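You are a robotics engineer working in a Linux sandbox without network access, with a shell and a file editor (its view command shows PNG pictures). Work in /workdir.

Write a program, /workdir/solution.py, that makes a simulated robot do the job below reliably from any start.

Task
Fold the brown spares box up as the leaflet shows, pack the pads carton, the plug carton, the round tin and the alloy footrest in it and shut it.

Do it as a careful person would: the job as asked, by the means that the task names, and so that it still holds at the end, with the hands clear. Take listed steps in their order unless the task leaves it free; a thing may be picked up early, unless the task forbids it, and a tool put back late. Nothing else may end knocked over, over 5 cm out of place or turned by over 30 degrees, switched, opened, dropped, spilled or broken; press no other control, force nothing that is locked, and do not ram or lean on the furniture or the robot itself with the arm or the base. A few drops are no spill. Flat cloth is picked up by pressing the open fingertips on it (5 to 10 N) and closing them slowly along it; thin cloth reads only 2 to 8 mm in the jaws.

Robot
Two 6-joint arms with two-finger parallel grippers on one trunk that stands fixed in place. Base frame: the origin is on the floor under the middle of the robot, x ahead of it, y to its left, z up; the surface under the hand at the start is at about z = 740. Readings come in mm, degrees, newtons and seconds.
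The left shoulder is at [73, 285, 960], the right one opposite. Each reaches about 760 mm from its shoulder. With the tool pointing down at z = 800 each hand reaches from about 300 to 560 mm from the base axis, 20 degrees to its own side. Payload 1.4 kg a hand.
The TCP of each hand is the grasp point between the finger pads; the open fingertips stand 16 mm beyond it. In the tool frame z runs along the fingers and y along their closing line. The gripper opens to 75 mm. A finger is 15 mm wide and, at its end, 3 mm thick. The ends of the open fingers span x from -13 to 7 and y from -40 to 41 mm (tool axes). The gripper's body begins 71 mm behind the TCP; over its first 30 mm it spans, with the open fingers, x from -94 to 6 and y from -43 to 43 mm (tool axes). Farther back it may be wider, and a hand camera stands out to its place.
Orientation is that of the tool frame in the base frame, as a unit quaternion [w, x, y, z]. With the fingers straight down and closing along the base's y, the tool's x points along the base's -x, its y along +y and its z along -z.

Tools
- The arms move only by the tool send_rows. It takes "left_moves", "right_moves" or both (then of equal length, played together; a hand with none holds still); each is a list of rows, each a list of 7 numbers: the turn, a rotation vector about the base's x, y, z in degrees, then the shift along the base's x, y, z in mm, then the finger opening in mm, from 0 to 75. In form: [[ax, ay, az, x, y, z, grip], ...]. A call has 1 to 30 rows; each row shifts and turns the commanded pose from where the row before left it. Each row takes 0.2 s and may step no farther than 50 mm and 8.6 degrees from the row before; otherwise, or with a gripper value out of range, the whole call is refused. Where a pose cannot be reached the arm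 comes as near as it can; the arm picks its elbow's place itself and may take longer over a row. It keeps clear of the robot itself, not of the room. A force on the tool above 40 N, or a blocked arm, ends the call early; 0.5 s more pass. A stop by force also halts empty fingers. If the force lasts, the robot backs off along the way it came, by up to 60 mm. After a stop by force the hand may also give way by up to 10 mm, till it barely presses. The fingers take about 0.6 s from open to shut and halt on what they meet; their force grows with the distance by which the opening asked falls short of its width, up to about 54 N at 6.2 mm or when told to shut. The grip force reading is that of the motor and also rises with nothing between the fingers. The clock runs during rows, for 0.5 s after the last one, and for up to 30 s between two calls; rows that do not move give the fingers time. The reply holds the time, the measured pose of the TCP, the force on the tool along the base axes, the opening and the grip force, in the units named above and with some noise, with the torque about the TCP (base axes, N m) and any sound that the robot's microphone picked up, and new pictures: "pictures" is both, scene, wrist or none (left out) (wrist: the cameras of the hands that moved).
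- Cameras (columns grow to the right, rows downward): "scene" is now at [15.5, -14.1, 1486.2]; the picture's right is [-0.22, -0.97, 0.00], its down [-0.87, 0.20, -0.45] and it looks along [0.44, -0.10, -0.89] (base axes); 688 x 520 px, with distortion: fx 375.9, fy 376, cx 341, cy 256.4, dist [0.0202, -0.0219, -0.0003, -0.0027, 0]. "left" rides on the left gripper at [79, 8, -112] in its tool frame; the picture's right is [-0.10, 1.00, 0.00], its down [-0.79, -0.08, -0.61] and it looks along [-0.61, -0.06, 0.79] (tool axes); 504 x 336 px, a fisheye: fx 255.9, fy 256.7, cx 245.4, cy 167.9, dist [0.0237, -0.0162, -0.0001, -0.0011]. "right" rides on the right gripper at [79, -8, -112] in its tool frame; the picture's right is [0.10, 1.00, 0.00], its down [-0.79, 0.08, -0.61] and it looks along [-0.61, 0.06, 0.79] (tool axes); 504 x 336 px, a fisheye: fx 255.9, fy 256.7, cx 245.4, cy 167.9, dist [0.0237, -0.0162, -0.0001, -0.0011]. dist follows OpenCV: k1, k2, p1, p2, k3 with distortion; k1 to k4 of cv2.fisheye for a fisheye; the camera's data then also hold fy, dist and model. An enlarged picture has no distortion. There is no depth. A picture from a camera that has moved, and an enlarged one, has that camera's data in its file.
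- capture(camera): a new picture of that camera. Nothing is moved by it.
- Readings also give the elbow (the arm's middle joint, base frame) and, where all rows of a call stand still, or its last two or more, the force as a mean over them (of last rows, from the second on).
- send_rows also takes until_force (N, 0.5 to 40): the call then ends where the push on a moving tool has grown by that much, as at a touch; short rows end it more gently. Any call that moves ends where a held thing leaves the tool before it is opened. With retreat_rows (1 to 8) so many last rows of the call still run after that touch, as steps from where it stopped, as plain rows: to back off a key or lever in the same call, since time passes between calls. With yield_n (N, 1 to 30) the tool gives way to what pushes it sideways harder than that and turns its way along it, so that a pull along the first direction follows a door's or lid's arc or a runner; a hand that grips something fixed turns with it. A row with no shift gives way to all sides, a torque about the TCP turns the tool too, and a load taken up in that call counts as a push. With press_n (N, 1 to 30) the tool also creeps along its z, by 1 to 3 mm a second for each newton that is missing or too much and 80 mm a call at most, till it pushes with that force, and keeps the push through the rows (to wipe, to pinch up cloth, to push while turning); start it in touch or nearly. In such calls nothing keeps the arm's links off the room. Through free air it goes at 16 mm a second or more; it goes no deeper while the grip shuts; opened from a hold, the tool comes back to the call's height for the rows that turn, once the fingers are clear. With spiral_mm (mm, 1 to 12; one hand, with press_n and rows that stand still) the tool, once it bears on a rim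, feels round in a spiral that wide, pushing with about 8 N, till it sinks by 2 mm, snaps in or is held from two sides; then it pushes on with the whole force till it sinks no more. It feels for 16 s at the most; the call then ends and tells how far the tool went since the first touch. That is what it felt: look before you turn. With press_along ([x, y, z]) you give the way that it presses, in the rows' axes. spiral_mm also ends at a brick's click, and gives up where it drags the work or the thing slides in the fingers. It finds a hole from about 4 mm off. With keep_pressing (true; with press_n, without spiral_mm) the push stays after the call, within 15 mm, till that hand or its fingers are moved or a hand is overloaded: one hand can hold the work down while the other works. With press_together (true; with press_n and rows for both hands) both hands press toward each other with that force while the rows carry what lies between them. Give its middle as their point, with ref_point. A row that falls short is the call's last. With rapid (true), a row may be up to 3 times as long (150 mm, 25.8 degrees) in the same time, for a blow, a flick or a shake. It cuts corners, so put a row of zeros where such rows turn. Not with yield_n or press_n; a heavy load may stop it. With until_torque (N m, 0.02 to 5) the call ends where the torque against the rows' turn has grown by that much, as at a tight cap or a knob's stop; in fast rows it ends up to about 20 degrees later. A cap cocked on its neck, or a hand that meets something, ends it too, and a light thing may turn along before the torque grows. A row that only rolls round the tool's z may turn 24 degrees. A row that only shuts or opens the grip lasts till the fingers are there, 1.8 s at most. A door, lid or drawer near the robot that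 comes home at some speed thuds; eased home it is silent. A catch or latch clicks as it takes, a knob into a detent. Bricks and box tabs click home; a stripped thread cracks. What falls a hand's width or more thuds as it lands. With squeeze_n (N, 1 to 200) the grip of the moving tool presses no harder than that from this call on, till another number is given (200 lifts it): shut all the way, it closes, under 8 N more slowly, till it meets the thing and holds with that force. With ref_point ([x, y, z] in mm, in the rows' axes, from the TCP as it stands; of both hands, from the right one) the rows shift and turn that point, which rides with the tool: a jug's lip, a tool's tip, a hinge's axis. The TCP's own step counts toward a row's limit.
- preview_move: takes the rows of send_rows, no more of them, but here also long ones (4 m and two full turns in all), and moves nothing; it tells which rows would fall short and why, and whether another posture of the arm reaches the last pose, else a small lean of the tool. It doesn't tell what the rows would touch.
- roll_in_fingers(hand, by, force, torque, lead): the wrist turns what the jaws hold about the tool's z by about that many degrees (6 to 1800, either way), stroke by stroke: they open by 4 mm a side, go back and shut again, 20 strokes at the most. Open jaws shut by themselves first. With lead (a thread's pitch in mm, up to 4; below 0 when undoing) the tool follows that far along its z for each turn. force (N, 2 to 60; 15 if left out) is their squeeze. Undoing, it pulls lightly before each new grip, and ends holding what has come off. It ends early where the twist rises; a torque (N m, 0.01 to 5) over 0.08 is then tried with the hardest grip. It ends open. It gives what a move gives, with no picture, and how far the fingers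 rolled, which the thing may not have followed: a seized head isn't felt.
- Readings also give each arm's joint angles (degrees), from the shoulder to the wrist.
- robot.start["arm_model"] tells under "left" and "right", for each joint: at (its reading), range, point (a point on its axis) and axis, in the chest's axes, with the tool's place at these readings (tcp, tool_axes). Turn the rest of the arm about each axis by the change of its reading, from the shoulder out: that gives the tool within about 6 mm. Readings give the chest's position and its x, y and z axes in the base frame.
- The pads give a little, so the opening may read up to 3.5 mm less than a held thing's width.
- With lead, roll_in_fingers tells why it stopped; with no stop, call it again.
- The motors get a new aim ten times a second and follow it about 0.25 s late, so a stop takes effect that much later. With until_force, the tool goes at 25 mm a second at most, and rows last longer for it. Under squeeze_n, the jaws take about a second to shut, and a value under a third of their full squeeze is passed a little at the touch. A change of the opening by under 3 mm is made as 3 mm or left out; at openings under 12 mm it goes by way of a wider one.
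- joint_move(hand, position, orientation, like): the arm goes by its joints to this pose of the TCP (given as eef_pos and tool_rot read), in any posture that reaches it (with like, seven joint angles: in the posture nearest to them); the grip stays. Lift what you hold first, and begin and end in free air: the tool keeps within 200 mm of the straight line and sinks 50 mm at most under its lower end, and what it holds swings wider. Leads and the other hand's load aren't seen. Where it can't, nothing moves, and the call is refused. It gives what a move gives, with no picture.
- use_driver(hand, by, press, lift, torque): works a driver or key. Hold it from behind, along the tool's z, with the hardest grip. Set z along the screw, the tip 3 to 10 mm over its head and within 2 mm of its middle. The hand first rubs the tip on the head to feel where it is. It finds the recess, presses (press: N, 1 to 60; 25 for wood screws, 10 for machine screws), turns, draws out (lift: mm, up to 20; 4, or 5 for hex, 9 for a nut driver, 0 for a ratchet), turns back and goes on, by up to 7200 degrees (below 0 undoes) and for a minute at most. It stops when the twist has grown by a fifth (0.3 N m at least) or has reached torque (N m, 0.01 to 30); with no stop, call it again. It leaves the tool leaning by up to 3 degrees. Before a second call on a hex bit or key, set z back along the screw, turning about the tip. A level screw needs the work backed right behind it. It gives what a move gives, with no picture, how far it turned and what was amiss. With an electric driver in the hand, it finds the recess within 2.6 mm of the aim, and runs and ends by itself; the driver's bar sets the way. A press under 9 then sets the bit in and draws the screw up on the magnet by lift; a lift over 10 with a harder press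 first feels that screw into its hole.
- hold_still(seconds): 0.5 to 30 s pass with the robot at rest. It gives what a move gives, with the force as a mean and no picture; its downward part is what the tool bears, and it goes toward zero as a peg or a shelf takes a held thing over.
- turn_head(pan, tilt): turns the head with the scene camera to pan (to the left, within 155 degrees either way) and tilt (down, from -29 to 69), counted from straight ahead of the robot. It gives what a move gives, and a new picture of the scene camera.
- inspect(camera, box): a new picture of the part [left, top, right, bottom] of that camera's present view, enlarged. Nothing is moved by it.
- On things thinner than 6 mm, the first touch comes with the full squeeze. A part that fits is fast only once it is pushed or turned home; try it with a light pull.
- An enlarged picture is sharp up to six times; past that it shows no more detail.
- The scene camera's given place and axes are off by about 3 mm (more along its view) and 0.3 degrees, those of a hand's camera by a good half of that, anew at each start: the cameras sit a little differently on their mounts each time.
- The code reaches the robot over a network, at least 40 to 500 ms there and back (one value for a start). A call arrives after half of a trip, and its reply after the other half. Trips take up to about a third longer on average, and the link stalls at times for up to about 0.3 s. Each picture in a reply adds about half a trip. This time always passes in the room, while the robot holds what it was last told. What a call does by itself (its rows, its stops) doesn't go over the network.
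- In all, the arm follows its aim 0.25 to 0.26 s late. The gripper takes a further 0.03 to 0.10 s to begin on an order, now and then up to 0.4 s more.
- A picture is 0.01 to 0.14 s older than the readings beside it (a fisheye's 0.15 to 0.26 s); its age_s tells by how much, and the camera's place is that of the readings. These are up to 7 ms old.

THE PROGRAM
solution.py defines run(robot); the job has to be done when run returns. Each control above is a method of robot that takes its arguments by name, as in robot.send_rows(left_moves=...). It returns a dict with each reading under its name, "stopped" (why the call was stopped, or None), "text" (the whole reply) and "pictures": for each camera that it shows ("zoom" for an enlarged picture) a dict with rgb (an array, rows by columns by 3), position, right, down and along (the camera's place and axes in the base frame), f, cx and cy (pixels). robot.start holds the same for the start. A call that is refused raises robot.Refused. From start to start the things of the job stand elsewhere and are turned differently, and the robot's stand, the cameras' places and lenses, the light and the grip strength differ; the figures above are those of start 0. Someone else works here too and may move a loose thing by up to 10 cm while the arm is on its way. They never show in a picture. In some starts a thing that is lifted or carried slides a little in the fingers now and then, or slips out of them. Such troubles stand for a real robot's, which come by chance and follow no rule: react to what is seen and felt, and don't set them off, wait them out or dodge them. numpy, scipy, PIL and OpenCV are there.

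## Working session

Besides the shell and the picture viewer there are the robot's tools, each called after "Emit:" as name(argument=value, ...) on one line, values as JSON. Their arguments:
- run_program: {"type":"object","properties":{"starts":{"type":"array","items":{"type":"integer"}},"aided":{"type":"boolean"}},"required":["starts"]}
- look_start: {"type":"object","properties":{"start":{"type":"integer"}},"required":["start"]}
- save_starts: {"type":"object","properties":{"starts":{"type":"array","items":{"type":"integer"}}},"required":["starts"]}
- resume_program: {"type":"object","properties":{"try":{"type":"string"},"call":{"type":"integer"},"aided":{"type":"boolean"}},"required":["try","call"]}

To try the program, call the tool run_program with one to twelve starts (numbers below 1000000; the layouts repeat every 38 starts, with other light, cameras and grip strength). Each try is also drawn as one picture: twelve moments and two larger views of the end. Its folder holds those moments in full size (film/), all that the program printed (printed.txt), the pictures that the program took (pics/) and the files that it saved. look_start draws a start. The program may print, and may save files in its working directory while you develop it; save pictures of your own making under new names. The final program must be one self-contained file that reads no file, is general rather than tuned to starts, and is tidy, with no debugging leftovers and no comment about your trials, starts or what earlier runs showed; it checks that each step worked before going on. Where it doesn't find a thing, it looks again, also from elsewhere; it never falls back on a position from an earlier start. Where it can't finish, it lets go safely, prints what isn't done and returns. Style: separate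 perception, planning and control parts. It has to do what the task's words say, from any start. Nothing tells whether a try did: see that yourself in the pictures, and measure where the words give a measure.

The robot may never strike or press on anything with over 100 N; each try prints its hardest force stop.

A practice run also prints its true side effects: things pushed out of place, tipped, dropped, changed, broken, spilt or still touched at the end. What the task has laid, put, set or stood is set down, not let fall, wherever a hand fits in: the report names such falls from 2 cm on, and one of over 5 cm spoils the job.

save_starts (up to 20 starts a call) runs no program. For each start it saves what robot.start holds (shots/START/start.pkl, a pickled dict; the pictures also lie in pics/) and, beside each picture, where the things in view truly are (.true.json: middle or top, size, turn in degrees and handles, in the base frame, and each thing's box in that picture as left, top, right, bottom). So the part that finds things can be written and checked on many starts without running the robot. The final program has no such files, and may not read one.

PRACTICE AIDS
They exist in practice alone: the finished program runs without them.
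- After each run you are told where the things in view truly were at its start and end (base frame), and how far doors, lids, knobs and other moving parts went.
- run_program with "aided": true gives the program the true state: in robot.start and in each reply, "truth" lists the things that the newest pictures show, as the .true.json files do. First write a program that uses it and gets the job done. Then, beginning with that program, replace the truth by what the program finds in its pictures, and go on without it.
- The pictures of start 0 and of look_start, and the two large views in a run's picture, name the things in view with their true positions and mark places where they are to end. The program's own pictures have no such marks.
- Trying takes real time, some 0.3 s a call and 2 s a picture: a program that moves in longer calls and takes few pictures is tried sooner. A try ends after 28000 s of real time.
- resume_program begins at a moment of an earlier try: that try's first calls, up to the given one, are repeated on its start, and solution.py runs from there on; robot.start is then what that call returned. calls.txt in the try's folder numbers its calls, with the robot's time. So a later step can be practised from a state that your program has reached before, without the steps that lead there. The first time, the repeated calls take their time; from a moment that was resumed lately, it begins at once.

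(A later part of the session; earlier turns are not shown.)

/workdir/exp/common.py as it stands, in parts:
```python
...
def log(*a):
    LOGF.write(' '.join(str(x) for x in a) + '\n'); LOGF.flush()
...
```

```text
truly, parts that move: brown spares box left front ear turns from 90 (shut) to 0 (open) degrees: -0 at the start, -17 to 164.2 on the way, 89.8 at the end; brown spares box left side turns from 90 (shut) to 0 (open) degrees: 0 at the start, 0 to 144.8 on the way, 88.9 at the end; brown spares box front wall turns from 90 (shut) to 0 (open) degrees: -0 at the start, -0.5 to 90.6 on the way, 89.5 at the end; brown spares box wall top turns from 90 (shut) to 0 (open) degrees: -0 at the start, -1.7 to 88.8 on the way, 85.1 at the end; brown spares box inner wall turns from 90 (shut) to 0 (open) degrees: -0 at the start, -0 to 124.2 on the way, 94.1 at the end; brown spares box left back ear turns from 90 (shut) to 0 (open) degrees: 0 at the start, -17.2 to 172 on the way, 151.8 at the end; brown spares box back wall turns from 90 (shut) to 0 (open) degrees: -0 at the start, -1.2 to 90.6 on the way, 54 at the end; brown spares box right front ear turns from 90 (shut) to 0 (open) degrees: -0 at the start, -28.9 to 160.7 on the way, 89.6 at the end
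Trouble: the lid does not stay shut
Trouble: the lid does not stay shut
Trouble: the lid does not stay shut
Trouble: the lid does not stay shut

start 68: the program ran to its end; ended at 1424 s after 678 calls; force stops 0; side effects: none; picture: runs/063_start68/film.png
truly, at the start (base frame, mm): brown spares box middle [495.0, 243.0, 741.0], turned 13.0 degrees; pads carton middle [367.0, -264.0, 750.0], turned -161.0 degrees; brown spares box inside top [495.0, 245.0, 743.0], turned 13.0 degrees; plug carton middle [490.0, -50.0, 750.0], turned -165.0 degrees; round tin middle [212.0, -34.0, 750.0], turned 155.0 degrees; alloy footrest middle [390.0, -15.0, 750.0], turned 122.0 degrees; brown spares box left side middle [380.0, 217.0, 741.0], turned to 0.0 degrees (shut 90.0, open 0.0); brown spares box left front ear middle [406.0, 107.0, 741.0], turned to -0.0 degrees (shut 90.0, open 0.0); brown spares box left back ear middle [355.0, 326.0, 741.0], turned to 0.0 degrees (shut 90.0, open 0.0); brown spares box front wall middle [521.0, 133.0, 741.0], turned to -0.0 degrees (shut 90.0, open 0.0); brown spares box back wall middle [470.0, 353.0, 741.0], turned to -0.0 degrees (shut 90.0, open 0.0); brown spares box wall top middle [527.0, 104.0, 741.0], turned to -0.0 degrees (shut 90.0, open 0.0); brown spares box inner wall middle [534.0, 75.0, 741.0], turned to -0.0 degrees (shut 90.0, open 0.0); brown spares box left lid wing middle [340.0, 438.0, 741.0], turned to 0.0 degrees (shut 90.0, open 0.0); brown spares box right side middle [610.0, 270.0, 741.0], turned to 0.0 degrees (shut 90.0, open 0.0); brown spares box lid middle [446.0, 459.0, 741.0], turned to 0.0 degrees (shut 90.0, open 0.0)
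truly, at the end (base frame, mm): brown spares box middle [366.0, -308.0, 741.0], turned 6.0 degrees; pads carton middle [360.0, -263.0, 753.0], turned 95.0 degrees; brown spares box inside top [366.0, -306.0, 743.0], turned 6.0 degrees; plug carton middle [413.0, -289.0, 753.0], turned 95.0 degrees; round tin middle [366.0, -337.0, 753.0], turned -109.0 degrees; alloy footrest middle [309.0, -297.0, 753.0], turned 96.0 degrees; brown spares box wall top middle [375.0, -391.0, 795.0], turned to 83.0 degrees (shut 90.0, open 0.0); brown spares box left lid wing middle [271.0, -239.0, 857.0], turned to 90.3 degrees (shut 90.0, open 0.0); brown spares box lid flap middle [357.0, -222.0, 957.0], turned to -43.6 degrees (shut 90.0, open 0.0); brown spares box front wall middle [375.0, -394.0, 768.0], turned to 89.5 degrees (shut 90.0, open 0.0); brown spares box inner wall middle [375.0, -387.0, 769.0], turned to 96.2 degrees (shut 90.0, open 0.0); brown spares box left side middle [275.0, -317.0, 768.0], turned to 89.2 degrees (shut 90.0, open 0.0); brown spares box lid middle [355.0, -209.0, 860.0], turned to 57.7 degrees (shut 90.0, open 0.0); brown spares box left back ear middle [295.0, -234.0, 768.0], turned to 94.2 degrees (shut 90.0, open 0.0); brown spares box right lid wing middle [446.0, -220.0, 857.0], turned to 84.0 degrees (shut 90.0, open 0.0); brown spares box right side middle [458.0, -298.0, 768.0], turned to 88.8 degrees (shut 90.0, open 0.0)
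truly, parts that move: brown spares box left side turns from 90 (shut) to 0 (open) degrees: 0 at the start, 0 to 144.9 on the way, 89.2 at the end; brown spares box left front ear turns from 90 (shut) to 0 (open) degrees: -0 at the start, -17.7 to 164.7 on the way, 89.6 at the end; brown spares box left back ear turns from 90 (shut) to 0 (open) degrees: 0 at the start, -17.8 to 172 on the way, 94.2 at the end; brown spares box front wall turns from 90 (shut) to 0 (open) degrees: -0 at the start, -0.8 to 91.3 on the way, 89.5 at the end; brown spares box back wall turns from 90 (shut) to 0 (open) degrees: -0 at the start, -1.6 to 90.6 on the way, 48.6 at the end; brown spares box wall top turns from 90 (shut) to 0 (open) degrees: -0 at the start, -1.2 to 85.5 on the way, 83 at the end; brown spares box inner wall turns from 90 (shut) to 0 (open) degrees: -0 at the start, -0 to 125.5 on the way, 96.2 at the end; brown spares box left lid wing turns from 90 (shut) to 0 (open) degrees: 0 at the start, 0 to 172 on the way, 90.3 at the end
Trouble: the lid does not stay shut
Trouble: the lid does not stay shut
Trouble: the lid does not stay shut
Trouble: the left arm cannot reach [ 369. -151.  818.]

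start 41: the program ran to its end; ended at 1563 s after 606 calls; force stops 1, the hardest at 40 N; side effects: none; picture: runs/063_start41/film.png
truly, at the start (base frame, mm): brown spares box middle [324.0, 182.0, 741.0], turned 18.0 degrees; pads carton middle [223.0, -91.0, 750.0], turned -31.0 degrees; brown spares box inside top [323.0, 184.0, 743.0], turned 18.0 degrees; plug carton middle [388.0, -351.0, 750.0], turned 80.0 degrees; round tin middle [346.0, -237.0, 750.0], turned -93.0 degrees; alloy footrest middle [509.0, -5.0, 750.0], turned -169.0 degrees; brown spares box front wall middle [358.0, 74.0, 741.0], turned to -0.0 degrees (shut 90.0, open 0.0); brown spares box left side middle [211.0, 146.0, 741.0], turned to 0.0 degrees (shut 90.0, open 0.0); brown spares box wall top middle [367.0, 46.0, 741.0], turned to -0.0 degrees (shut 90.0, open 0.0); brown spares box left front ear middle [245.0, 39.0, 741.0], turned to -0.0 degrees (shut 90.0, open 0.0); brown spares box inner wall middle [376.0, 18.0, 741.0], turned to -0.0 degrees (shut 90.0, open 0.0); brown spares box right side middle [436.0, 218.0, 741.0], turned to 0.0 degrees (shut 90.0, open 0.0); brown spares box back wall middle [289.0, 290.0, 741.0], turned to -0.0 degrees (shut 90.0, open 0.0); brown spares box right front ear middle [470.0, 111.0, 741.0], turned to -0.0 degrees (shut 90.0, open 0.0); brown spares box left back ear middle [177.0, 253.0, 741.0], turned to 0.0 degrees (shut 90.0, open 0.0); brown spares box right back ear middle [402.0, 325.0, 741.0], turned to 0.0 degrees (shut 90.0, open 0.0)
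truly, at the end (base frame, mm): brown spares box middle [383.0, -91.0, 741.0], turned -4.0 degrees; pads carton middle [384.0, -57.0, 753.0], turned -95.0 degrees; brown spares box inside top [384.0, -89.0, 743.0], turned -4.0 degrees; plug carton middle [435.0, -90.0, 753.0], turned 85.0 degrees; round tin middle [375.0, -129.0, 753.0], turned -7.0 degrees; brown spares box wall top middle [377.0, -174.0, 795.0], turned to 88.0 degrees (shut 90.0, open 0.0); brown spares box front wall middle [377.0, -178.0, 768.0], turned to 89.5 degrees (shut 90.0, open 0.0); brown spares box inner wall middle [377.0, -171.0, 769.0], turned to 91.3 degrees (shut 90.0, open 0.0); brown spares box lid flap middle [377.0, -167.0, 766.0], turned to 87.2 degrees (shut 90.0, open 0.0)
truly, parts that move: brown spares box front wall turns from 90 (shut) to 0 (open) degrees: -0 at the start, -0.6 to 90.6 on the way, 89.5 at the end; brown spares box left side turns from 90 (shut) to 0 (open) degrees: 0 at the start, 0 to 144.5 on the way, 89.5 at the end; brown spares box wall top turns from 90 (shut) to 0 (open) degrees: -0 at the start, -1.5 to 89.8 on the way, 88 at the end; brown spares box left front ear turns from 90 (shut) to 0 (open) degrees: -0 at the start, -16.1 to 165.2 on the way, 89.6 at the end; brown spares box inner wall turns from 90 (shut) to 0 (open) degrees: -0 at the start, -0 to 122.4 on the way, 91.3 at the end; brown spares box right side turns from 90 (shut) to 0 (open) degrees: 0 at the start, 0 to 148.2 on the way, 89.6 at the end; brown spares box back wall turns from 90 (shut) to 0 (open) degrees: -0 at the start, -1.6 to 90.5 on the way, 89.4 at the end; brown spares box right front ear turns from 90 (shut) to 0 (open) degrees: -0 at the start, -30.2 to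 160.4 on the way, 89.6 at the end

start 59: the program ran to its end; ended at 1469 s after 666 calls; force stops 1, the hardest at 40 N; side effects: none; picture: runs/063_start59/film.png
truly, at the start (base frame, mm): brown spares box middle [427.0, 180.0, 741.0], turned -3.0 degrees; pads carton middle [227.0, -84.0, 750.0], turned -137.0 degrees; brown spares box inside top [428.0, 181.0, 743.0], turned -3.0 degrees; plug carton middle [406.0, -86.0, 750.0], turned 154.0 degrees; round tin middle [430.0, -205.0, 750.0], turned -76.0 degrees; alloy footrest middle [304.0, -225.0, 750.0], turned -31.0 degrees; brown spares box left front ear middle [304.0, 73.0, 741.0], turned to -0.0 degrees (shut 90.0, open 0.0); brown spares box left side middle [309.0, 185.0, 741.0], turned to 0.0 degrees (shut 90.0, open 0.0); brown spares box front wall middle [422.0, 66.0, 741.0], turned to -0.0 degrees (shut 90.0, open 0.0); brown spares box wall top middle [421.0, 37.0, 741.0], turned to -0.0 degrees (shut 90.0, open 0.0); brown spares box inner wall middle [419.0, 7.0, 741.0], turned to -0.0 degrees (shut 90.0, open 0.0); brown spares box left back ear middle [315.0, 298.0, 741.0], turned to 0.0 degrees (shut 90.0, open 0.0); brown spares box back wall middle [433.0, 293.0, 741.0], turned to -0.0 degrees (shut 90.0, open 0.0); brown spares box right front ear middle [540.0, 61.0, 741.0], turned to -0.0 degrees (shut 90.0, open 0.0); brown spares box right side middle [546.0, 174.0, 741.0], turned to 0.0 degrees (shut 90.0, open 0.0); brown spares box right back ear middle [551.0, 286.0, 741.0], turned to 0.0 degrees (shut 90.0, open 0.0)
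truly, at the end (base frame, mm): brown spares box middle [387.0, -75.0, 741.0], turned -4.0 degrees; pads carton middle [389.0, -37.0, 753.0], turned 86.0 degrees; brown spares box inside top [387.0, -73.0, 743.0], turned -4.0 degrees; plug carton middle [440.0, -100.0, 753.0], turned -96.0 degrees; round tin middle [382.0, -115.0, 753.0], turned 11.0 degrees; alloy footrest middle [315.0, -99.0, 753.0], turned -86.0 degrees; brown spares box wall top middle [382.0, -158.0, 795.0], turned to 86.9 degrees (shut 90.0, open 0.0); brown spares box lid flap middle [385.0, -113.0, 893.0], turned to -39.7 degrees (shut 90.0, open 0.0); brown spares box front wall middle [381.0, -162.0, 768.0], turned to 89.5 degrees (shut 90.0, open 0.0); brown spares box inner wall middle [382.0, -155.0, 769.0], turned to 92.3 degrees (shut 90.0, open 0.0)
truly, parts that move: brown spares box left front ear turns from 90 (shut) to 0 (open) degrees: -0 at the start, -16.9 to 164.5 on the way, 89.6 at the end; brown spares box left side turns from 90 (shut) to 0 (open) degrees: 0 at the start, 0 to 144.7 on the way, 89 at the end; brown spares box front wall turns from 90 (shut) to 0 (open) degrees: -0 at the start, -0.7 to 91.1 on the way, 89.5 at the end; brown spares box wall top turns from 90 (shut) to 0 (open) degrees: -0 at the start, -2.3 to 89.4 on the way, 86.9 at the end; brown spares box inner wall turns from 90 (shut) to 0 (open) degrees: -0 at the start, -0 to 123.3 on the way, 92.3 at the end; brown spares box left back ear turns from 90 (shut) to 0 (open) degrees: 0 at the start, -17.1 to 172.1 on the way, 168.1 at the end; brown spares box back wall turns from 90 (shut) to 0 (open) degrees: -0 at the start, -1.3 to 90.6 on the way, 63.8 at the end; brown spares box right front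 ear turns from 90 (shut) to 0 (open) degrees: -0 at the start, -27.2 to 159.1 on the way, 89.6 at the end
Trouble: the lid does not stay shut
Trouble: the right arm cannot reach [249. -68. 860.]
Trouble: the lid does not stay shut
Trouble: the lid does not stay shut

start 66: the program ran to its end; ended at 500 s after 204 calls; force stops 0; side effects: none; picture: runs/063_start66/film.png
truly, at the start (base frame, mm): brown spares box middle [264.0, 195.0, 741.0], turned -35.0 degrees; pads carton middle [368.0, -101.0, 750.0], turned -39.0 degrees; brown spares box inside top [265.0, 197.0, 743.0], turned -35.0 degrees; plug carton middle [370.0, -209.0, 750.0], turned -57.0 degrees; round tin middle [284.0, -224.0, 750.0], turned 143.0 degrees; alloy footrest middle [498.0, -225.0, 750.0], turned 60.0 degrees; brown spares box right side middle [361.0, 128.0, 741.0], turned to 0.0 degrees (shut 90.0, open 0.0); brown spares box right front ear middle [297.0, 36.0, 741.0], turned to -0.0 degrees (shut 90.0, open 0.0); brown spares box front wall middle [199.0, 102.0, 741.0], turned to -0.0 degrees (shut 90.0, open 0.0); brown spares box wall top middle [182.0, 78.0, 741.0], turned to -0.0 degrees (shut 90.0, open 0.0); brown spares box right back ear middle [425.0, 220.0, 741.0], turned to 0.0 degrees (shut 90.0, open 0.0); brown spares box inner wall middle [165.0, 53.0, 741.0], turned to -0.0 degrees (shut 90.0, open 0.0); brown spares box back wall middle [328.0, 288.0, 741.0], turned to -0.0 degrees (shut 90.0, open 0.0); brown spares box left side middle [167.0, 263.0, 741.0], turned to 0.0 degrees (shut 90.0, open 0.0); brown spares box left back ear middle [231.0, 355.0, 741.0], turned to 0.0 degrees (shut 90.0, open 0.0); leaflet middle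 [624.0, 150.0, 873.0], turned -93.0 degrees
truly, at the end (base frame, mm): brown spares box middle [302.0, 147.0, 742.0], turned -35.0 degrees; pads carton middle [282.0, -404.0, 750.0], turned -90.0 degrees; brown spares box inside top [303.0, 148.0, 743.0], turned -35.0 degrees; plug carton middle [353.0, -304.0, 750.0], turned 90.0 degrees; round tin middle [282.0, -302.0, 750.0], turned -172.0 degrees; alloy footrest middle [414.0, -303.0, 750.0], turned 91.0 degrees; brown spares box left lid wing middle [342.0, 393.0, 742.0], turned to 0.5 degrees (shut 90.0, open 0.0); brown spares box left back ear middle [269.0, 306.0, 742.0], turned to 0.3 degrees (shut 90.0, open 0.0); brown spares box lid middle [428.0, 328.0, 741.0], turned to 0.0 degrees (shut 90.0, open 0.0); brown spares box lid flap middle [487.0, 413.0, 742.0], turned to 0.0 degrees (shut 90.0, open 0.0); brown spares box left side middle [205.0, 214.0, 742.0], turned to 0.3 degrees (shut 90.0, open 0.0); brown spares box back wall middle [367.0, 240.0, 741.0], turned to -0.0 degrees (shut 90.0, open 0.0)
truly, parts that move: brown spares box right side turns from 90 (shut) to 0 (open) degrees: 0 at the start, 0 to 0.2 on the way, 0.2 at the end; brown spares box right front ear turns from 90 (shut) to 0 (open) degrees: -0 at the start, -0 to 0.3 on the way, 0.3 at the end; brown spares box front wall turns from 90 (shut) to 0 (open) degrees: -0 at the start, -0 to 0.1 on the way, -0 at the end; brown spares box wall top turns from 90 (shut) to 0 (open) degrees: -0 at the start, -0 to 0.2 on the way, 0.2 at the end; brown spares box right back ear turns from 90 (shut) to 0 (open) degrees: 0 at the start, 0 to 0.3 on the way, 0.3 at the end; brown spares box inner wall turns from 90 (shut) to 0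 (open) degrees: -0 at the start, -0.1 to 0.1 on the way, 0 at the end; brown spares box back wall turns from 90 (shut) to 0 (open) degrees: -0 at the start, -0.1 to 0.1 on the way, -0 at the end; brown spares box left side turns from 90 (shut) to 0 (open) degrees: 0 at the start, 0 to 0.3 on the way, 0.3 at the end
Trouble: the right arm cannot reach [569.  -1. 760.]
Trouble: the right arm cannot reach [568.  28. 760.]
Trouble: the right arm cannot reach [572.  30. 760.]
Trouble: the right arm cannot reach [580.  30. 760.]

start 50: the program ran to its end; ended at 1440 s after 656 calls; force stops 3, the hardest at 40 N; side effects: none; picture: runs/063_start50/film.png
truly, at the start (base frame, mm): brown spares box middle [294.0, 140.0, 741.0], turned 7.0 degrees; pads carton middle [371.0, -294.0, 750.0], turned -49.0 degrees; brown spares box inside top [294.0, 142.0, 743.0], turned 7.0 degrees; plug carton middle [308.0, -140.0, 750.0], turned 78.0 degrees; round tin middle [384.0, -160.0, 750.0], turned -23.0 degrees; alloy footrest middle [477.0, -71.0, 750.0], turned 111.0 degrees; brown spares box front wall middle [309.0, 27.0, 741.0], turned to -0.0 degrees (shut 90.0, open 0.0); brown spares box wall top middle [312.0, -2.0, 741.0], turned to -0.0 degrees (shut 90.0, open 0.0); brown spares box left front ear middle [191.0, 13.0, 741.0], turned to -0.0 degrees (shut 90.0, open 0.0); brown spares box inner wall middle [316.0, -31.0, 741.0], turned to -0.0 degrees (shut 90.0, open 0.0); brown spares box left side middle [177.0, 125.0, 741.0], turned to 0.0 degrees (shut 90.0, open 0.0); brown spares box right front ear middle [425.0, 43.0, 741.0], turned to -0.0 degrees (shut 90.0, open 0.0); brown spares box right side middle [411.0, 155.0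, 741.0], turned to 0.0 degrees (shut 90.0, open 0.0); brown spares box back wall middle [280.0, 252.0, 741.0], turned to -0.0 degrees (shut 90.0, open 0.0); brown spares box left back ear middle [163.0, 236.0, 741.0], turned to 0.0 degrees (shut 90.0, open 0.0); brown spares box right back ear middle [397.0, 266.0, 741.0], turned to 0.0 degrees (shut 90.0, open 0.0)
truly, at the end (base frame, mm): brown spares box middle [392.0, -297.0, 741.0], turned -5.0 degrees; pads carton middle [395.0, -253.0, 753.0], turned 84.0 degrees; brown spares box inside top [393.0, -296.0, 743.0], turned -5.0 degrees; plug carton middle [445.0, -308.0, 753.0], turned 81.0 degrees; round tin middle [384.0, -321.0, 753.0], turned 59.0 degrees; alloy footrest middle [332.0, -279.0, 753.0], turned 87.0 degrees; brown spares box wall top middle [385.0, -380.0, 795.0], turned to 85.9 degrees (shut 90.0, open 0.0); brown spares box lid flap middle [398.0, -239.0, 958.0], turned to -5.2 degrees (shut 90.0, open 0.0); brown spares box front wall middle [384.0, -384.0, 768.0], turned to 89.5 degrees (shut 90.0, open 0.0); brown spares box inner wall middle [385.0, -377.0, 769.0], turned to 93.3 degrees (shut 90.0, open 0.0); brown spares box left lid wing middle [311.0, -218.0, 857.0], turned to 84.5 degrees (shut 90.0, open 0.0); brown spares box left side middle [301.0, -289.0, 768.0], turned to 89.1 degrees (shut 90.0, open 0.0); brown spares box lid middle [401.0, -206.0, 860.0], turned to 57.3 degrees (shut 90.0, open 0.0); brown spares box left back ear middle [338.0, -211.0, 768.0], turned to 94.9 degrees (shut 90.0, open 0.0); brown spares box right lid wing middle [488.0, -235.0, 857.0], turned to 84.8 degrees (shut 90.0, open 0.0); brown spares box right side middle [484.0, -306.0, 768.0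], turned to 89.2 degrees (shut 90.0, open 0.0)
truly, parts that move: brown spares box front wall turns from 90 (shut) to 0 (open) degrees: -0 at the start, -0.7 to 91 on the way, 89.5 at the end; brown spares box wall top turns from 90 (shut) to 0 (open) degrees: -0 at the start, -2.5 to 88.3 on the way, 85.9 at the end; brown spares box left front ear turns from 90 (shut) to 0 (open) degrees: -0 at the start, -16.2 to 164.5 on the way, 89.6 at the end; brown spares box inner wall turns from 90 (shut) to 0 (open) degrees: -0 at the start, -0 to 124.7 on the way, 93.3 at the end; brown spares box left side turns from 90 (shut) to 0 (open) degrees: 0 at the start, 0 to 144.4 on the way, 89.1 at the end; brown spares box right front ear turns from 90 (shut) to 0 (open) degrees: -0 at the start, -26.9 to 165.2 on the way, 89.6 at the end; brown spares box right side turns from 90 (shut) to 0 (open) degrees: 0 at the start, 0 to 147.7 on the way, 89.2 at the end; brown spares box back wall turns from 90 (shut) to 0 (open) degrees: -0 at the start, -1.5 to 90.6 on the way, 62.3 at the end
Trouble: the lid does not stay shut
Trouble: the lid does not stay shut
Trouble: the left arm cannot reach [ 399. -149.  824.]
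Trouble: the right arm cannot reach [ 391. -403.  835.]

start 55: the program ran to its end; ended at 1827 s after 877 calls; force stops 4, the hardest at 40 N; side effects: none; picture: runs/063_start55/film.png
truly, at the start (base frame, mm): brown spares box middle [477.0, 208.0, 741.0], turned -29.0 degrees; pads carton middle [471.0, -54.0, 750.0], turned -72.0 degrees; brown spares box inside top [477.0, 209.0, 743.0], turned -29.0 degrees; plug carton middle [433.0, -215.0, 750.0], turned -10.0 degrees; round tin middle [339.0, -184.0, 750.0], turned -19.0 degrees; alloy footrest middle [565.0, -193.0, 750.0], turned -24.0 degrees; brown spares box left front ear middle [319.0, 167.0, 741.0], turned to -0.0 degrees (shut 90.0, open 0.0); brown spares box wall top middle [407.0, 83.0, 741.0], turned to -0.0 degrees (shut 90.0, open 0.0); brown spares box inner wall middle [392.0, 57.0, 741.0], turned to -0.0 degrees (shut 90.0, open 0.0); brown spares box front wall middle [421.0, 109.0, 741.0], turned to -0.0 degrees (shut 90.0, open 0.0); brown spares box left side middle [373.0, 265.0, 741.0], turned to 0.0 degrees (shut 90.0, open 0.0); brown spares box right front ear middle [525.0, 52.0, 741.0], turned to -0.0 degrees (shut 90.0, open 0.0); brown spares box left back ear middle [428.0, 363.0, 741.0], turned to 0.0 degrees (shut 90.0, open 0.0); brown spares box right side middle [580.0, 150.0, 741.0], turned to 0.0 degrees (shut 90.0, open 0.0); brown spares box back wall middle [532.0, 306.0, 741.0], turned to -0.0 degrees (shut 90.0, open 0.0); brown spares box right back ear middle [634.0, 248.0, 741.0], turned to 0.0 degrees (shut 90.0, open 0.0)
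truly, at the end (base frame, mm): brown spares box middle [415.0, -252.0, 741.0], turned 12.0 degrees; pads carton middle [403.0, -214.0, 753.0], turned -79.0 degrees; brown spares box inside top [415.0, -251.0, 743.0], turned 12.0 degrees; plug carton middle [470.0, -255.0, 753.0], turned -86.0 degrees; round tin middle [416.0, -289.0, 753.0], turned 83.0 degrees; alloy footrest middle [352.0, -264.0, 753.0], turned -70.0 degrees; brown spares box wall top middle [433.0, -334.0, 795.0], turned to 86.0 degrees (shut 90.0, open 0.0); brown spares box left lid wing middle [316.0, -197.0, 859.0], turned to 94.7 degrees (shut 90.0, open 0.0); brown spares box left side middle [326.0, -271.0, 768.0], turned to 91.4 degrees (shut 90.0, open 0.0); brown spares box front wall middle [433.0, -337.0, 768.0], turned to 89.5 degrees (shut 90.0, open 0.0); brown spares box inner wall middle [432.0, -330.0, 769.0], turned to 93.2 degrees (shut 90.0, open 0.0); brown spares box lid flap middle [400.0, -179.0, 961.0], turned to -23.7 degrees (shut 90.0, open 0.0); brown spares box lid middle [396.0, -159.0, 862.0], turned to 54.6 degrees (shut 90.0, open 0.0); brown spares box left back ear middle [338.0, -186.0, 767.0], turned to 94.4 degrees (shut 90.0, open 0.0); brown spares box right lid wing middle [487.0, -161.0, 859.0], turned to 83.4 degrees (shut 90.0, open 0.0); brown spares box right side middle [505.0, -233.0, 768.0], turned to 88.9 degrees (shut 90.0, open 0.0)
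truly, parts that move: brown spares box left front ear turns from 90 (shut) to 0 (open) degrees: -0 at the start, -16.8 to 164.2 on the way, 89.6 at the end; brown spares box wall top turns from 90 (shut) to 0 (open) degrees: -0 at the start, -1.7 to 89.1 on the way, 86 at the end; brown spares box inner wall turns from 90 (shut) to 0 (open) degrees: -0 at the start, -0 to 123.7 on the way, 93.2 at the end; brown spares box front wall turns from 90 (shut) to 0 (open) degrees: -0 at the start, -0.6 to 90.6 on the way, 89.5 at the end; brown spares box left side turns from 90 (shut) to 0 (open) degrees: 0 at the start, 0 to 144.7 on the way, 91.4 at the end; brown spares box right front ear turns from 90 (shut) to 0 (open) degrees: -0 at the start, -25.5 to 158.5 on the way, 89.6 at the end; brown spares box left back ear turns from 90 (shut) to 0 (open) degrees: 0 at the start, -16.9 to 172 on the way, 94.4 at the end; brown spares box right side turns from 90 (shut) to 0 (open) degrees: 0 at the start, 0 to 147.4 on the way, 88.9 at the end
Trouble: the near panel does not stay up
Trouble: the near_wing panel does not stay up
Trouble: the lid does not stay shut
Trouble: the lid does not stay shut
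Trouble: the left arm cannot reach [392. -93. 878.]
Trouble: the right arm cannot reach [ 445. -382.  860.]

start 38: the program ran to its end; ended at 1525 s after 695 calls; force stops 11, the hardest at 40 N; side effects: none; picture: runs/063_start38/film.png
truly, at the start (base frame, mm): brown spares box middle [319.0, 23.0, 741.0], turned 41.0 degrees; pads carton middle [398.0, -225.0, 750.0], turned 61.0 degrees; brown spares box inside top [318.0, 25.0, 743.0], turned 41.0 degrees; plug carton middle [610.0, -132.0, 750.0], turned 32.0 degrees; round tin middle [360.0, -388.0, 750.0], turned -67.0 degrees; alloy footrest middle [300.0, -242.0, 750.0], turned -61.0 degrees; brown spares box left side middle [229.0, -53.0, 741.0], turned to 0.0 degrees (shut 90.0, open 0.0); brown spares box back wall middle [245.0, 109.0, 741.0], turned to -0.0 degrees (shut 90.0, open 0.0); brown spares box left back ear middle [156.0, 32.0, 741.0], turned to 0.0 degrees (shut 90.0, open 0.0); brown spares box front wall middle [392.0, -63.0, 741.0], turned to -0.0 degrees (shut 90.0, open 0.0); brown spares box left front ear middle [302.0, -139.0, 741.0], turned to -0.0 degrees (shut 90.0, open 0.0); brown spares box wall top middle [412.0, -86.0, 741.0], turned to -0.0 degrees (shut 90.0, open 0.0); brown spares box right side middle [409.0, 100.0, 741.0], turned to -0.0 degrees (shut 90.0, open 0.0); brown spares box inner wall middle [431.0, -108.0, 741.0], turned to -0.0 degrees (shut 90.0, open 0.0); brown spares box right back ear middle [335.0, 186.0, 741.0], turned to 0.0 degrees (shut 90.0, open 0.0); brown spares box right front ear middle [482.0, 14.0, 741.0], turned to -0.0 degrees (shut 90.0, open 0.0)
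truly, at the end (base frame, mm): brown spares box middle [378.0, -89.0, 741.0], turned 2.0 degrees; pads carton middle [372.0, -55.0, 753.0], turned 92.0 degrees; brown spares box inside top [378.0, -87.0, 743.0], turned 2.0 degrees; plug carton middle [425.0, -84.0, 753.0], turned -88.0 degrees; round tin middle [372.0, -125.0, 753.0], turned -21.0 degrees; alloy footrest middle [319.0, -86.0, 753.0], turned 92.0 degrees; brown spares box wall top middle [381.0, -172.0, 795.0], turned to 87.7 degrees (shut 90.0, open 0.0); brown spares box front wall middle [381.0, -176.0, 768.0], turned to 89.5 degrees (shut 90.0, open 0.0); brown spares box inner wall middle [381.0, -168.0, 769.0], turned to 91.5 degrees (shut 90.0, open 0.0); brown spares box lid flap middle [381.0, -164.0, 767.0], turned to 86.6 degrees (shut 90.0, open 0.0)
truly, parts that move: brown spares box left side turns from 90 (shut) to 0 (open) degrees: 0 at the start, 0 to 144.8 on the way, 89.5 at the end; brown spares box back wall turns from 90 (shut) to 0 (open) degrees: -0 at the start, -1.7 to 90.6 on the way, 88.7 at the end; brown spares box left back ear turns from 90 (shut) to 0 (open) degrees: 0 at the start, -17.2 to 172.1 on the way, 89.5 at the end; brown spares box front wall turns from 90 (shut) to 0 (open) degrees: -0 at the start, -0.6 to 91.3 on the way, 89.5 at the end; brown spares box left front ear turns from 90 (shut) to 0 (open) degrees: -0 at the start, -17.1 to 165 on the way, 89.6 at the end; brown spares box wall top turns from 90 (shut) to 0 (open) degrees: -0 at the start, -1.1 to 88.6 on the way, 87.7 at the end; brown spares box right side turns from 90 (shut) to 0 (open) degrees: -0 at the start, -0 to 145.9 on the way, 89.5 at the end; brown spares box inner wall turns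 from 90 (shut) to 0 (open) degrees: -0 at the start, -0 to 123.7 on the way, 91.5 at the end

start 62: the program ran to its end; ended at 1941 s after 807 calls; force stops 3, the hardest at 40 N; side effects: none; picture: runs/063_start62/film.png
truly, at the start (base frame, mm): brown spares box middle [375.0, 233.0, 741.0], turned 8.0 degrees; pads carton middle [489.0, -15.0, 750.0], turned -113.0 degrees; brown spares box inside top [375.0, 234.0, 743.0], turned 8.0 degrees; plug carton middle [653.0, 35.0, 750.0], turned -157.0 degrees; round tin middle [514.0, -170.0, 750.0], turned 168.0 degrees; alloy footrest middle [355.0, -126.0, 750.0], turned 119.0 degrees; brown spares box left side middle [258.0, 217.0, 741.0], turned to -0.0 degrees (shut 90.0, open 0.0); brown spares box front wall middle [390.0, 120.0, 741.0], turned to -0.0 degrees (shut 90.0, open 0.0); brown spares box left front ear middle [273.0, 106.0, 741.0], turned to -0.0 degrees (shut 90.0, open 0.0); brown spares box wall top middle [394.0, 91.0, 741.0], turned to -0.0 degrees (shut 90.0, open 0.0); brown spares box back wall middle [360.0, 345.0, 741.0], turned to -0.0 degrees (shut 90.0, open 0.0); brown spares box inner wall middle [398.0, 62.0, 741.0], turned to -0.0 degrees (shut 90.0, open 0.0); brown spares box left back ear middle [243.0, 329.0, 741.0], turned to 0.0 degrees (shut 90.0, open 0.0); brown spares box right side middle [492.0, 248.0, 741.0], turned to 0.0 degrees (shut 90.0, open 0.0); brown spares box right front ear middle [507.0, 137.0, 741.0], turned to -0.0 degrees (shut 90.0, open 0.0); brown spares box right back ear middle [477.0, 360.0, 741.0], turned to 0.0 degrees (shut 90.0, open 0.0)
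truly, at the end (base frame, mm): brown spares box middle [400.0, -211.0, 741.0], turned 14.0 degrees; pads carton middle [383.0, -169.0, 753.0], turned 104.0 degrees; brown spares box inside top [400.0, -209.0, 743.0], turned 14.0 degrees; plug carton middle [449.0, -194.0, 753.0], turned -76.0 degrees; round tin middle [405.0, -248.0, 753.0], turned -85.0 degrees; alloy footrest middle [340.0, -212.0, 753.0], turned 105.0 degrees; brown spares box left front ear middle [360.0, -307.0, 768.0], turned to 89.6 degrees (shut 90.0, open 0.0); brown spares box wall top middle [421.0, -292.0, 795.0], turned to 84.6 degrees (shut 90.0, open 0.0); brown spares box front wall middle [421.0, -295.0, 768.0], turned to 89.5 degrees (shut 90.0, open 0.0); brown spares box left side middle [311.0, -233.0, 768.0], turned to 89.0 degrees (shut 90.0, open 0.0); brown spares box inner wall middle [420.0, -288.0, 769.0], turned to 94.6 degrees (shut 90.0, open 0.0); brown spares box left lid wing middle [296.0, -149.0, 862.0], turned to 92.4 degrees (shut 90.0, open 0.0); brown spares box lid flap middle [377.0, -118.0, 964.0], turned to -19.3 degrees (shut 90.0, open 0.0); brown spares box left back ear middle [319.0, -148.0, 768.0], turned to 95.2 degrees (shut 90.0, open 0.0); brown spares box lid middle [374.0, -108.0, 863.0], turned to 49.9 degrees (shut 90.0, open 0.0); brown spares box right side middle [489.0, -188.0, 768.0], turned to 89.0 degrees (shut 90.0, open 0.0)
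truly, parts that move: brown spares box left side turns from 90 (shut) to 0 (open) degrees: -0 at the start, -0 to 145.1 on the way, 89 at the end; brown spares box front wall turns from 90 (shut) to 0 (open) degrees: -0 at the start, -0.5 to 90.6 on the way, 89.5 at the end; brown spares box left front ear turns from 90 (shut) to 0 (open) degrees: -0 at the start, -17.6 to 165.4 on the way, 89.6 at the end; brown spares box wall top turns from 90 (shut) to 0 (open) degrees: -0 at the start, -1.3 to 88.6 on the way, 84.6 at the end; brown spares box back wall turns from 90 (shut) to 0 (open) degrees: -0 at the start, -0.9 to 90.6 on the way, 67.4 at the end; brown spares box inner wall turns from 90 (shut) to 0 (open) degrees: -0 at the start, -0 to 125.1 on the way, 94.6 at the end; brown spares box left back ear turns from 90 (shut) to 0 (open) degrees: 0 at the start, -17.7 to 172 on the way, 95.2 at the end; brown spares box right side turns from 90 (shut) to 0 (open) degrees: 0 at the start, 0 to 147.6 on the way, 89 at the end
Trouble: the near panel does not stay up
Trouble: the lid does not stay shut
Trouble: the lid does not stay shut
Trouble: the right arm cannot reach [ 419. -280.  823.]
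Trouble: the right arm cannot reach [ 436. -336.  860.]

start 43: the program ran to its end; ended at 1333 s after 636 calls; force stops 2, the hardest at 40 N; side effects: none; picture: runs/063_start43/film.png
truly, at the start (base frame, mm): brown spares box middle [340.0, 229.0, 741.0], turned 14.0 degrees; pads carton middle [372.0, -17.0, 750.0], turned -172.0 degrees; brown spares box inside top [339.0, 231.0, 743.0], turned 14.0 degrees; plug carton middle [533.0, -28.0, 750.0], turned 40.0 degrees; round tin middle [299.0, -187.0, 750.0], turned 71.0 degrees; alloy footrest middle [430.0, -141.0, 750.0], turned -157.0 degrees; brown spares box left side middle [225.0, 201.0, 741.0], turned to 0.0 degrees (shut 90.0, open 0.0); brown spares box left front ear middle [252.0, 92.0, 741.0], turned to -0.0 degrees (shut 90.0, open 0.0); brown spares box front wall middle [367.0, 119.0, 741.0], turned to -0.0 degrees (shut 90.0, open 0.0); brown spares box wall top middle [374.0, 90.0, 741.0], turned to -0.0 degrees (shut 90.0, open 0.0); brown spares box inner wall middle [381.0, 61.0, 741.0], turned to -0.0 degrees (shut 90.0, open 0.0); brown spares box left back ear middle [199.0, 310.0, 741.0], turned to 0.0 degrees (shut 90.0, open 0.0); brown spares box back wall middle [313.0, 339.0, 741.0], turned to -0.0 degrees (shut 90.0, open 0.0); brown spares box right side middle [455.0, 257.0, 741.0], turned to -0.0 degrees (shut 90.0, open 0.0); brown spares box right front ear middle [481.0, 147.0, 741.0], turned to -0.0 degrees (shut 90.0, open 0.0); brown spares box right back ear middle [428.0, 366.0, 741.0], turned to 0.0 degrees (shut 90.0, open 0.0)
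truly, at the end (base frame, mm): brown spares box middle [403.0, -156.0, 741.0], turned 16.0 degrees; pads carton middle [389.0, -113.0, 753.0], turned 104.0 degrees; brown spares box inside top [402.0, -154.0, 743.0], turned 16.0 degrees; plug carton middle [460.0, -156.0, 753.0], turned 100.0 degrees; round tin middle [409.0, -189.0, 753.0], turned 178.0 degrees; alloy footrest middle [343.0, -170.0, 753.0], turned 113.0 degrees; brown spares box wall top middle [425.0, -236.0, 795.0], turned to 86.9 degrees (shut 90.0, open 0.0); brown spares box front wall middle [426.0, -240.0, 768.0], turned to 89.5 degrees (shut 90.0, open 0.0); brown spares box inner wall middle [424.0, -233.0, 769.0], turned to 92.3 degrees (shut 90.0, open 0.0); brown spares box left side middle [315.0, -180.0, 768.0], turned to 91.4 degrees (shut 90.0, open 0.0); brown spares box left lid wing middle [301.0, -110.0, 858.0], turned to 94.3 degrees (shut 90.0, open 0.0); brown spares box lid flap middle [384.0, -89.0, 960.0], turned to -25.7 degrees (shut 90.0, open 0.0)
truly, parts that move: brown spares box left side turns from 90 (shut) to 0 (open) degrees: 0 at the start, 0 to 145.8 on the way, 91.4 at the end; brown spares box left front ear turns from 90 (shut) to 0 (open) degrees: -0 at the start, -19.3 to 165.8 on the way, 89.6 at the end; brown spares box front wall turns from 90 (shut) to 0 (open) degrees: -0 at the start, -1.2 to 90.6 on the way, 89.5 at the end; brown spares box wall top turns from 90 (shut) to 0 (open) degrees: -0 at the start, -3 to 88.8 on the way, 86.9 at the end; brown spares box inner wall turns from 90 (shut) to 0 (open) degrees: -0 at the start, -0 to 123.9 on the way, 92.3 at the end; brown spares box left back ear turns from 90 (shut) to 0 (open) degrees: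 0 at the start, -19.4 to 172 on the way, 91.8 at the end; brown spares box back wall turns from 90 (shut) to 0 (open) degrees: -0 at the start, -1.1 to 90.6 on the way, 53.9 at the end; brown spares box right side turns from 90 (shut) to 0 (open) degrees: -0 at the start, -0 to 147.8 on the way, 89 at the end
Trouble: the lid does not stay shut
Trouble: the lid does not stay shut
Trouble: the right arm cannot reach [ 440. -286.  860.]
Trouble: the right arm cannot reach [ 441. -286.  860.]
```

```bash
cd /workdir; cat > tmp/sum.sh <<'E'
#!/bin/bash
for d in /workdir/runs/$1_start*; do echo "$(basename $d) ck $(grep CHECKPOINT $d/log.txt | tail -1 | cut -d' ' -f2-) t $(tail -1 $d/log.txt | cut -d']' -f1) oh $(grep overhang $d/log.txt | awk '{printf "%s ",$2}')"; awk '/^STEP/{s=$2" "$3" "$4" "$5} /TROUBLE|GAVE|REFUSED|OUT OF|thud/{print "     ["s"] "$0}' $d/log.txt | cut -c1-130 | uniq -c; done
E
chmod +x tmp/sum.sh; tmp/sum.sh 063
```

```text
063_start38 ck 17 695 t [1523.8 oh 0.0 0.0 
063_start41 ck 17 606 t [1560.3 oh 0.0 0.0 
063_start43 ck 16 556 t [1328.0 oh 0.0 83.4 101.0 
      1      [fold the lid's near] OUT OF REACH ["row 6 (row 6: the arm would meet the robot's body; short by 3.0 mm and 1.0 degrees)"]
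      2      [shut the lid 1202.8] TROUBLE the lid does not stay shut
      1      [shut the lid 1202.8] TROUBLE the right arm cannot reach [ 440. -286.  860.]
      1      [shut the lid 1202.8] TROUBLE the right arm cannot reach [ 441. -286.  860.]
      1      [shut the lid 1202.8] GAVE UP shut the lid
063_start47 ck 16 560 t [1635.1 oh 0.0 111.1 111.2 106.3 109.4 
      1      [clear the bench 37.5] OUT OF REACH ["row 5 (row 5: the arm would meet the robot's body; short by 5.0 mm and 0.0 degrees)"]
      4      [shut the lid 1351.7] TROUBLE the lid does not stay shut
      1      [shut the lid 1351.7] GAVE UP shut the lid
063_start49 ck 13 517 t [1354.6 oh 0.0 
      4      [pack the plug carton] TROUBLE the plug carton lies where the hand cannot take it
      1      [pack the plug carton] GAVE UP pack the plug carton
063_start50 ck 16 532 t [1440.4 oh 0.0 120.9 120.0 
      2      [shut the lid 1205.3] TROUBLE the lid does not stay shut
      1      [shut the lid 1205.3] TROUBLE the left arm cannot reach [ 399. -149.  824.]
      1      [shut the lid 1205.3] TROUBLE the right arm cannot reach [ 391. -403.  835.]
      1      [shut the lid 1205.3] GAVE UP shut the lid
063_start55 ck 16 767 t [1825.9 oh 0.0 102.2 88.8 
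      1      [fold the near side] TROUBLE the near panel does not stay up
      1      [fold the lid's near] TROUBLE the near_wing panel does not stay up
      2      [shut the lid 1638.3] TROUBLE the lid does not stay shut
      1      [shut the lid 1638.3] TROUBLE the left arm cannot reach [392. -93. 878.]
      1      [shut the lid 1638.3] TROUBLE the right arm cannot reach [ 445. -382.  860.]
      1      [shut the lid 1638.3] GAVE UP shut the lid
063_start59 ck 16 555 t [1467.0 oh 0.0 81.8 89.3 86.5 
      1      [shut the lid 1269.5] TROUBLE the lid does not stay shut
      1      [shut the lid 1269.5] TROUBLE the right arm cannot reach [249. -68. 860.]
      2      [shut the lid 1269.5] TROUBLE the lid does not stay shut
      1      [shut the lid 1269.5] GAVE UP shut the lid
063_start62 ck 16 721 t [1938.2 oh 0.0 118.3 89.1 
      1      [fold the near side] TROUBLE the near panel does not stay up
      2      [shut the lid 1765.5] TROUBLE the lid does not stay shut
      1      [shut the lid 1765.5] TROUBLE the right arm cannot reach [ 419. -280.  823.]
      1      [shut the lid 1765.5] TROUBLE the right arm cannot reach [ 436. -336.  860.]
      1      [shut the lid 1765.5] GAVE UP shut the lid
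063_start66 ck 2 49 t [499.6 oh 
      1      [lay the blank out] TROUBLE the right arm cannot reach [569.  -1. 760.]
      1      [lay the blank out] TROUBLE the right arm cannot reach [568.  28. 760.]
      1      [lay the blank out] TROUBLE the right arm cannot reach [572.  30. 760.]
      1      [lay the blank out] TROUBLE the right arm cannot reach [580.  30. 760.]
      1      [lay the blank out] GAVE UP lay the blank out
063_start68 ck 16 541 t [1423.6 oh 0.0 64.7 148.2 90.3 
      3      [shut the lid 1184.4] TROUBLE the lid does not stay shut
      1      [shut the lid 1184.4] TROUBLE the left arm cannot reach [ 369. -151.  818.]
      1      [shut the lid 1184.4] GAVE UP shut the lid
063_start74 ck 16 627 t [1578.5 oh 0.0 87.1 138.2 90.7 
      1      [fold the lid's near] OUT OF REACH ["row 8 (row 8: the arm would meet the robot's body; short by 0.0 mm and 0.0 degrees)"]
      1      [fold the lid's near] REFUSED it found no way there; nothing moved
      1      [fold the lid's near] OUT OF REACH ["row 1 (row 1: the arm would meet the robot's body; short by 9.0 mm and 2.0 degrees)"]
      1      [fold the lid's near] REFUSED it found no way there; nothing moved
      1      [fold the lid's near] OUT OF REACH ["row 1 (row 1: the arm would meet the robot's body; short by 7.0 mm and 4.0 degrees)"]
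      1      [fold the lid's near] OUT OF REACH ["row 1 (row 1: the arm would meet the robot's body; short by 8.0 mm and 3.0 degrees)"]
      1      [fold the lid's near] OUT OF REACH ["row 7 (row 7: the arm would meet the robot's body; short by 3.0 mm and 0.0 degrees)"]
      1      [fold the lid's near] OUT OF REACH ["row 6 (row 6: the arm would meet the robot's body; short by 6.0 mm and 1.0 degrees)"]
      1      [fold the lid's near] OUT OF REACH ["row 8 (row 8: the arm would meet the robot's body; short by 0.0 mm and 0.0 degrees)"]
      1      [fold the lid's near] OUT OF REACH ["row 1 (row 1: the arm would meet the robot's body; short by 6.0 mm and 3.0 degrees)"]
      1      [fold the lid's near] OUT OF REACH ["row 1 (row 1: the arm would meet the robot's body; short by 15.0 mm and 4.0 degrees)"]
      1      [fold the lid's near] OUT OF REACH ["row 5 (row 5: the arm would meet the robot's body; short by 2.0 mm and 0.0 degrees)"]
      3      [shut the lid 1400.1] TROUBLE the lid does not stay shut
      1      [shut the lid 1400.1] TROUBLE the right arm cannot reach [ 440. -309.  860.]
      1      [shut the lid 1400.1] GAVE UP shut the lid
```

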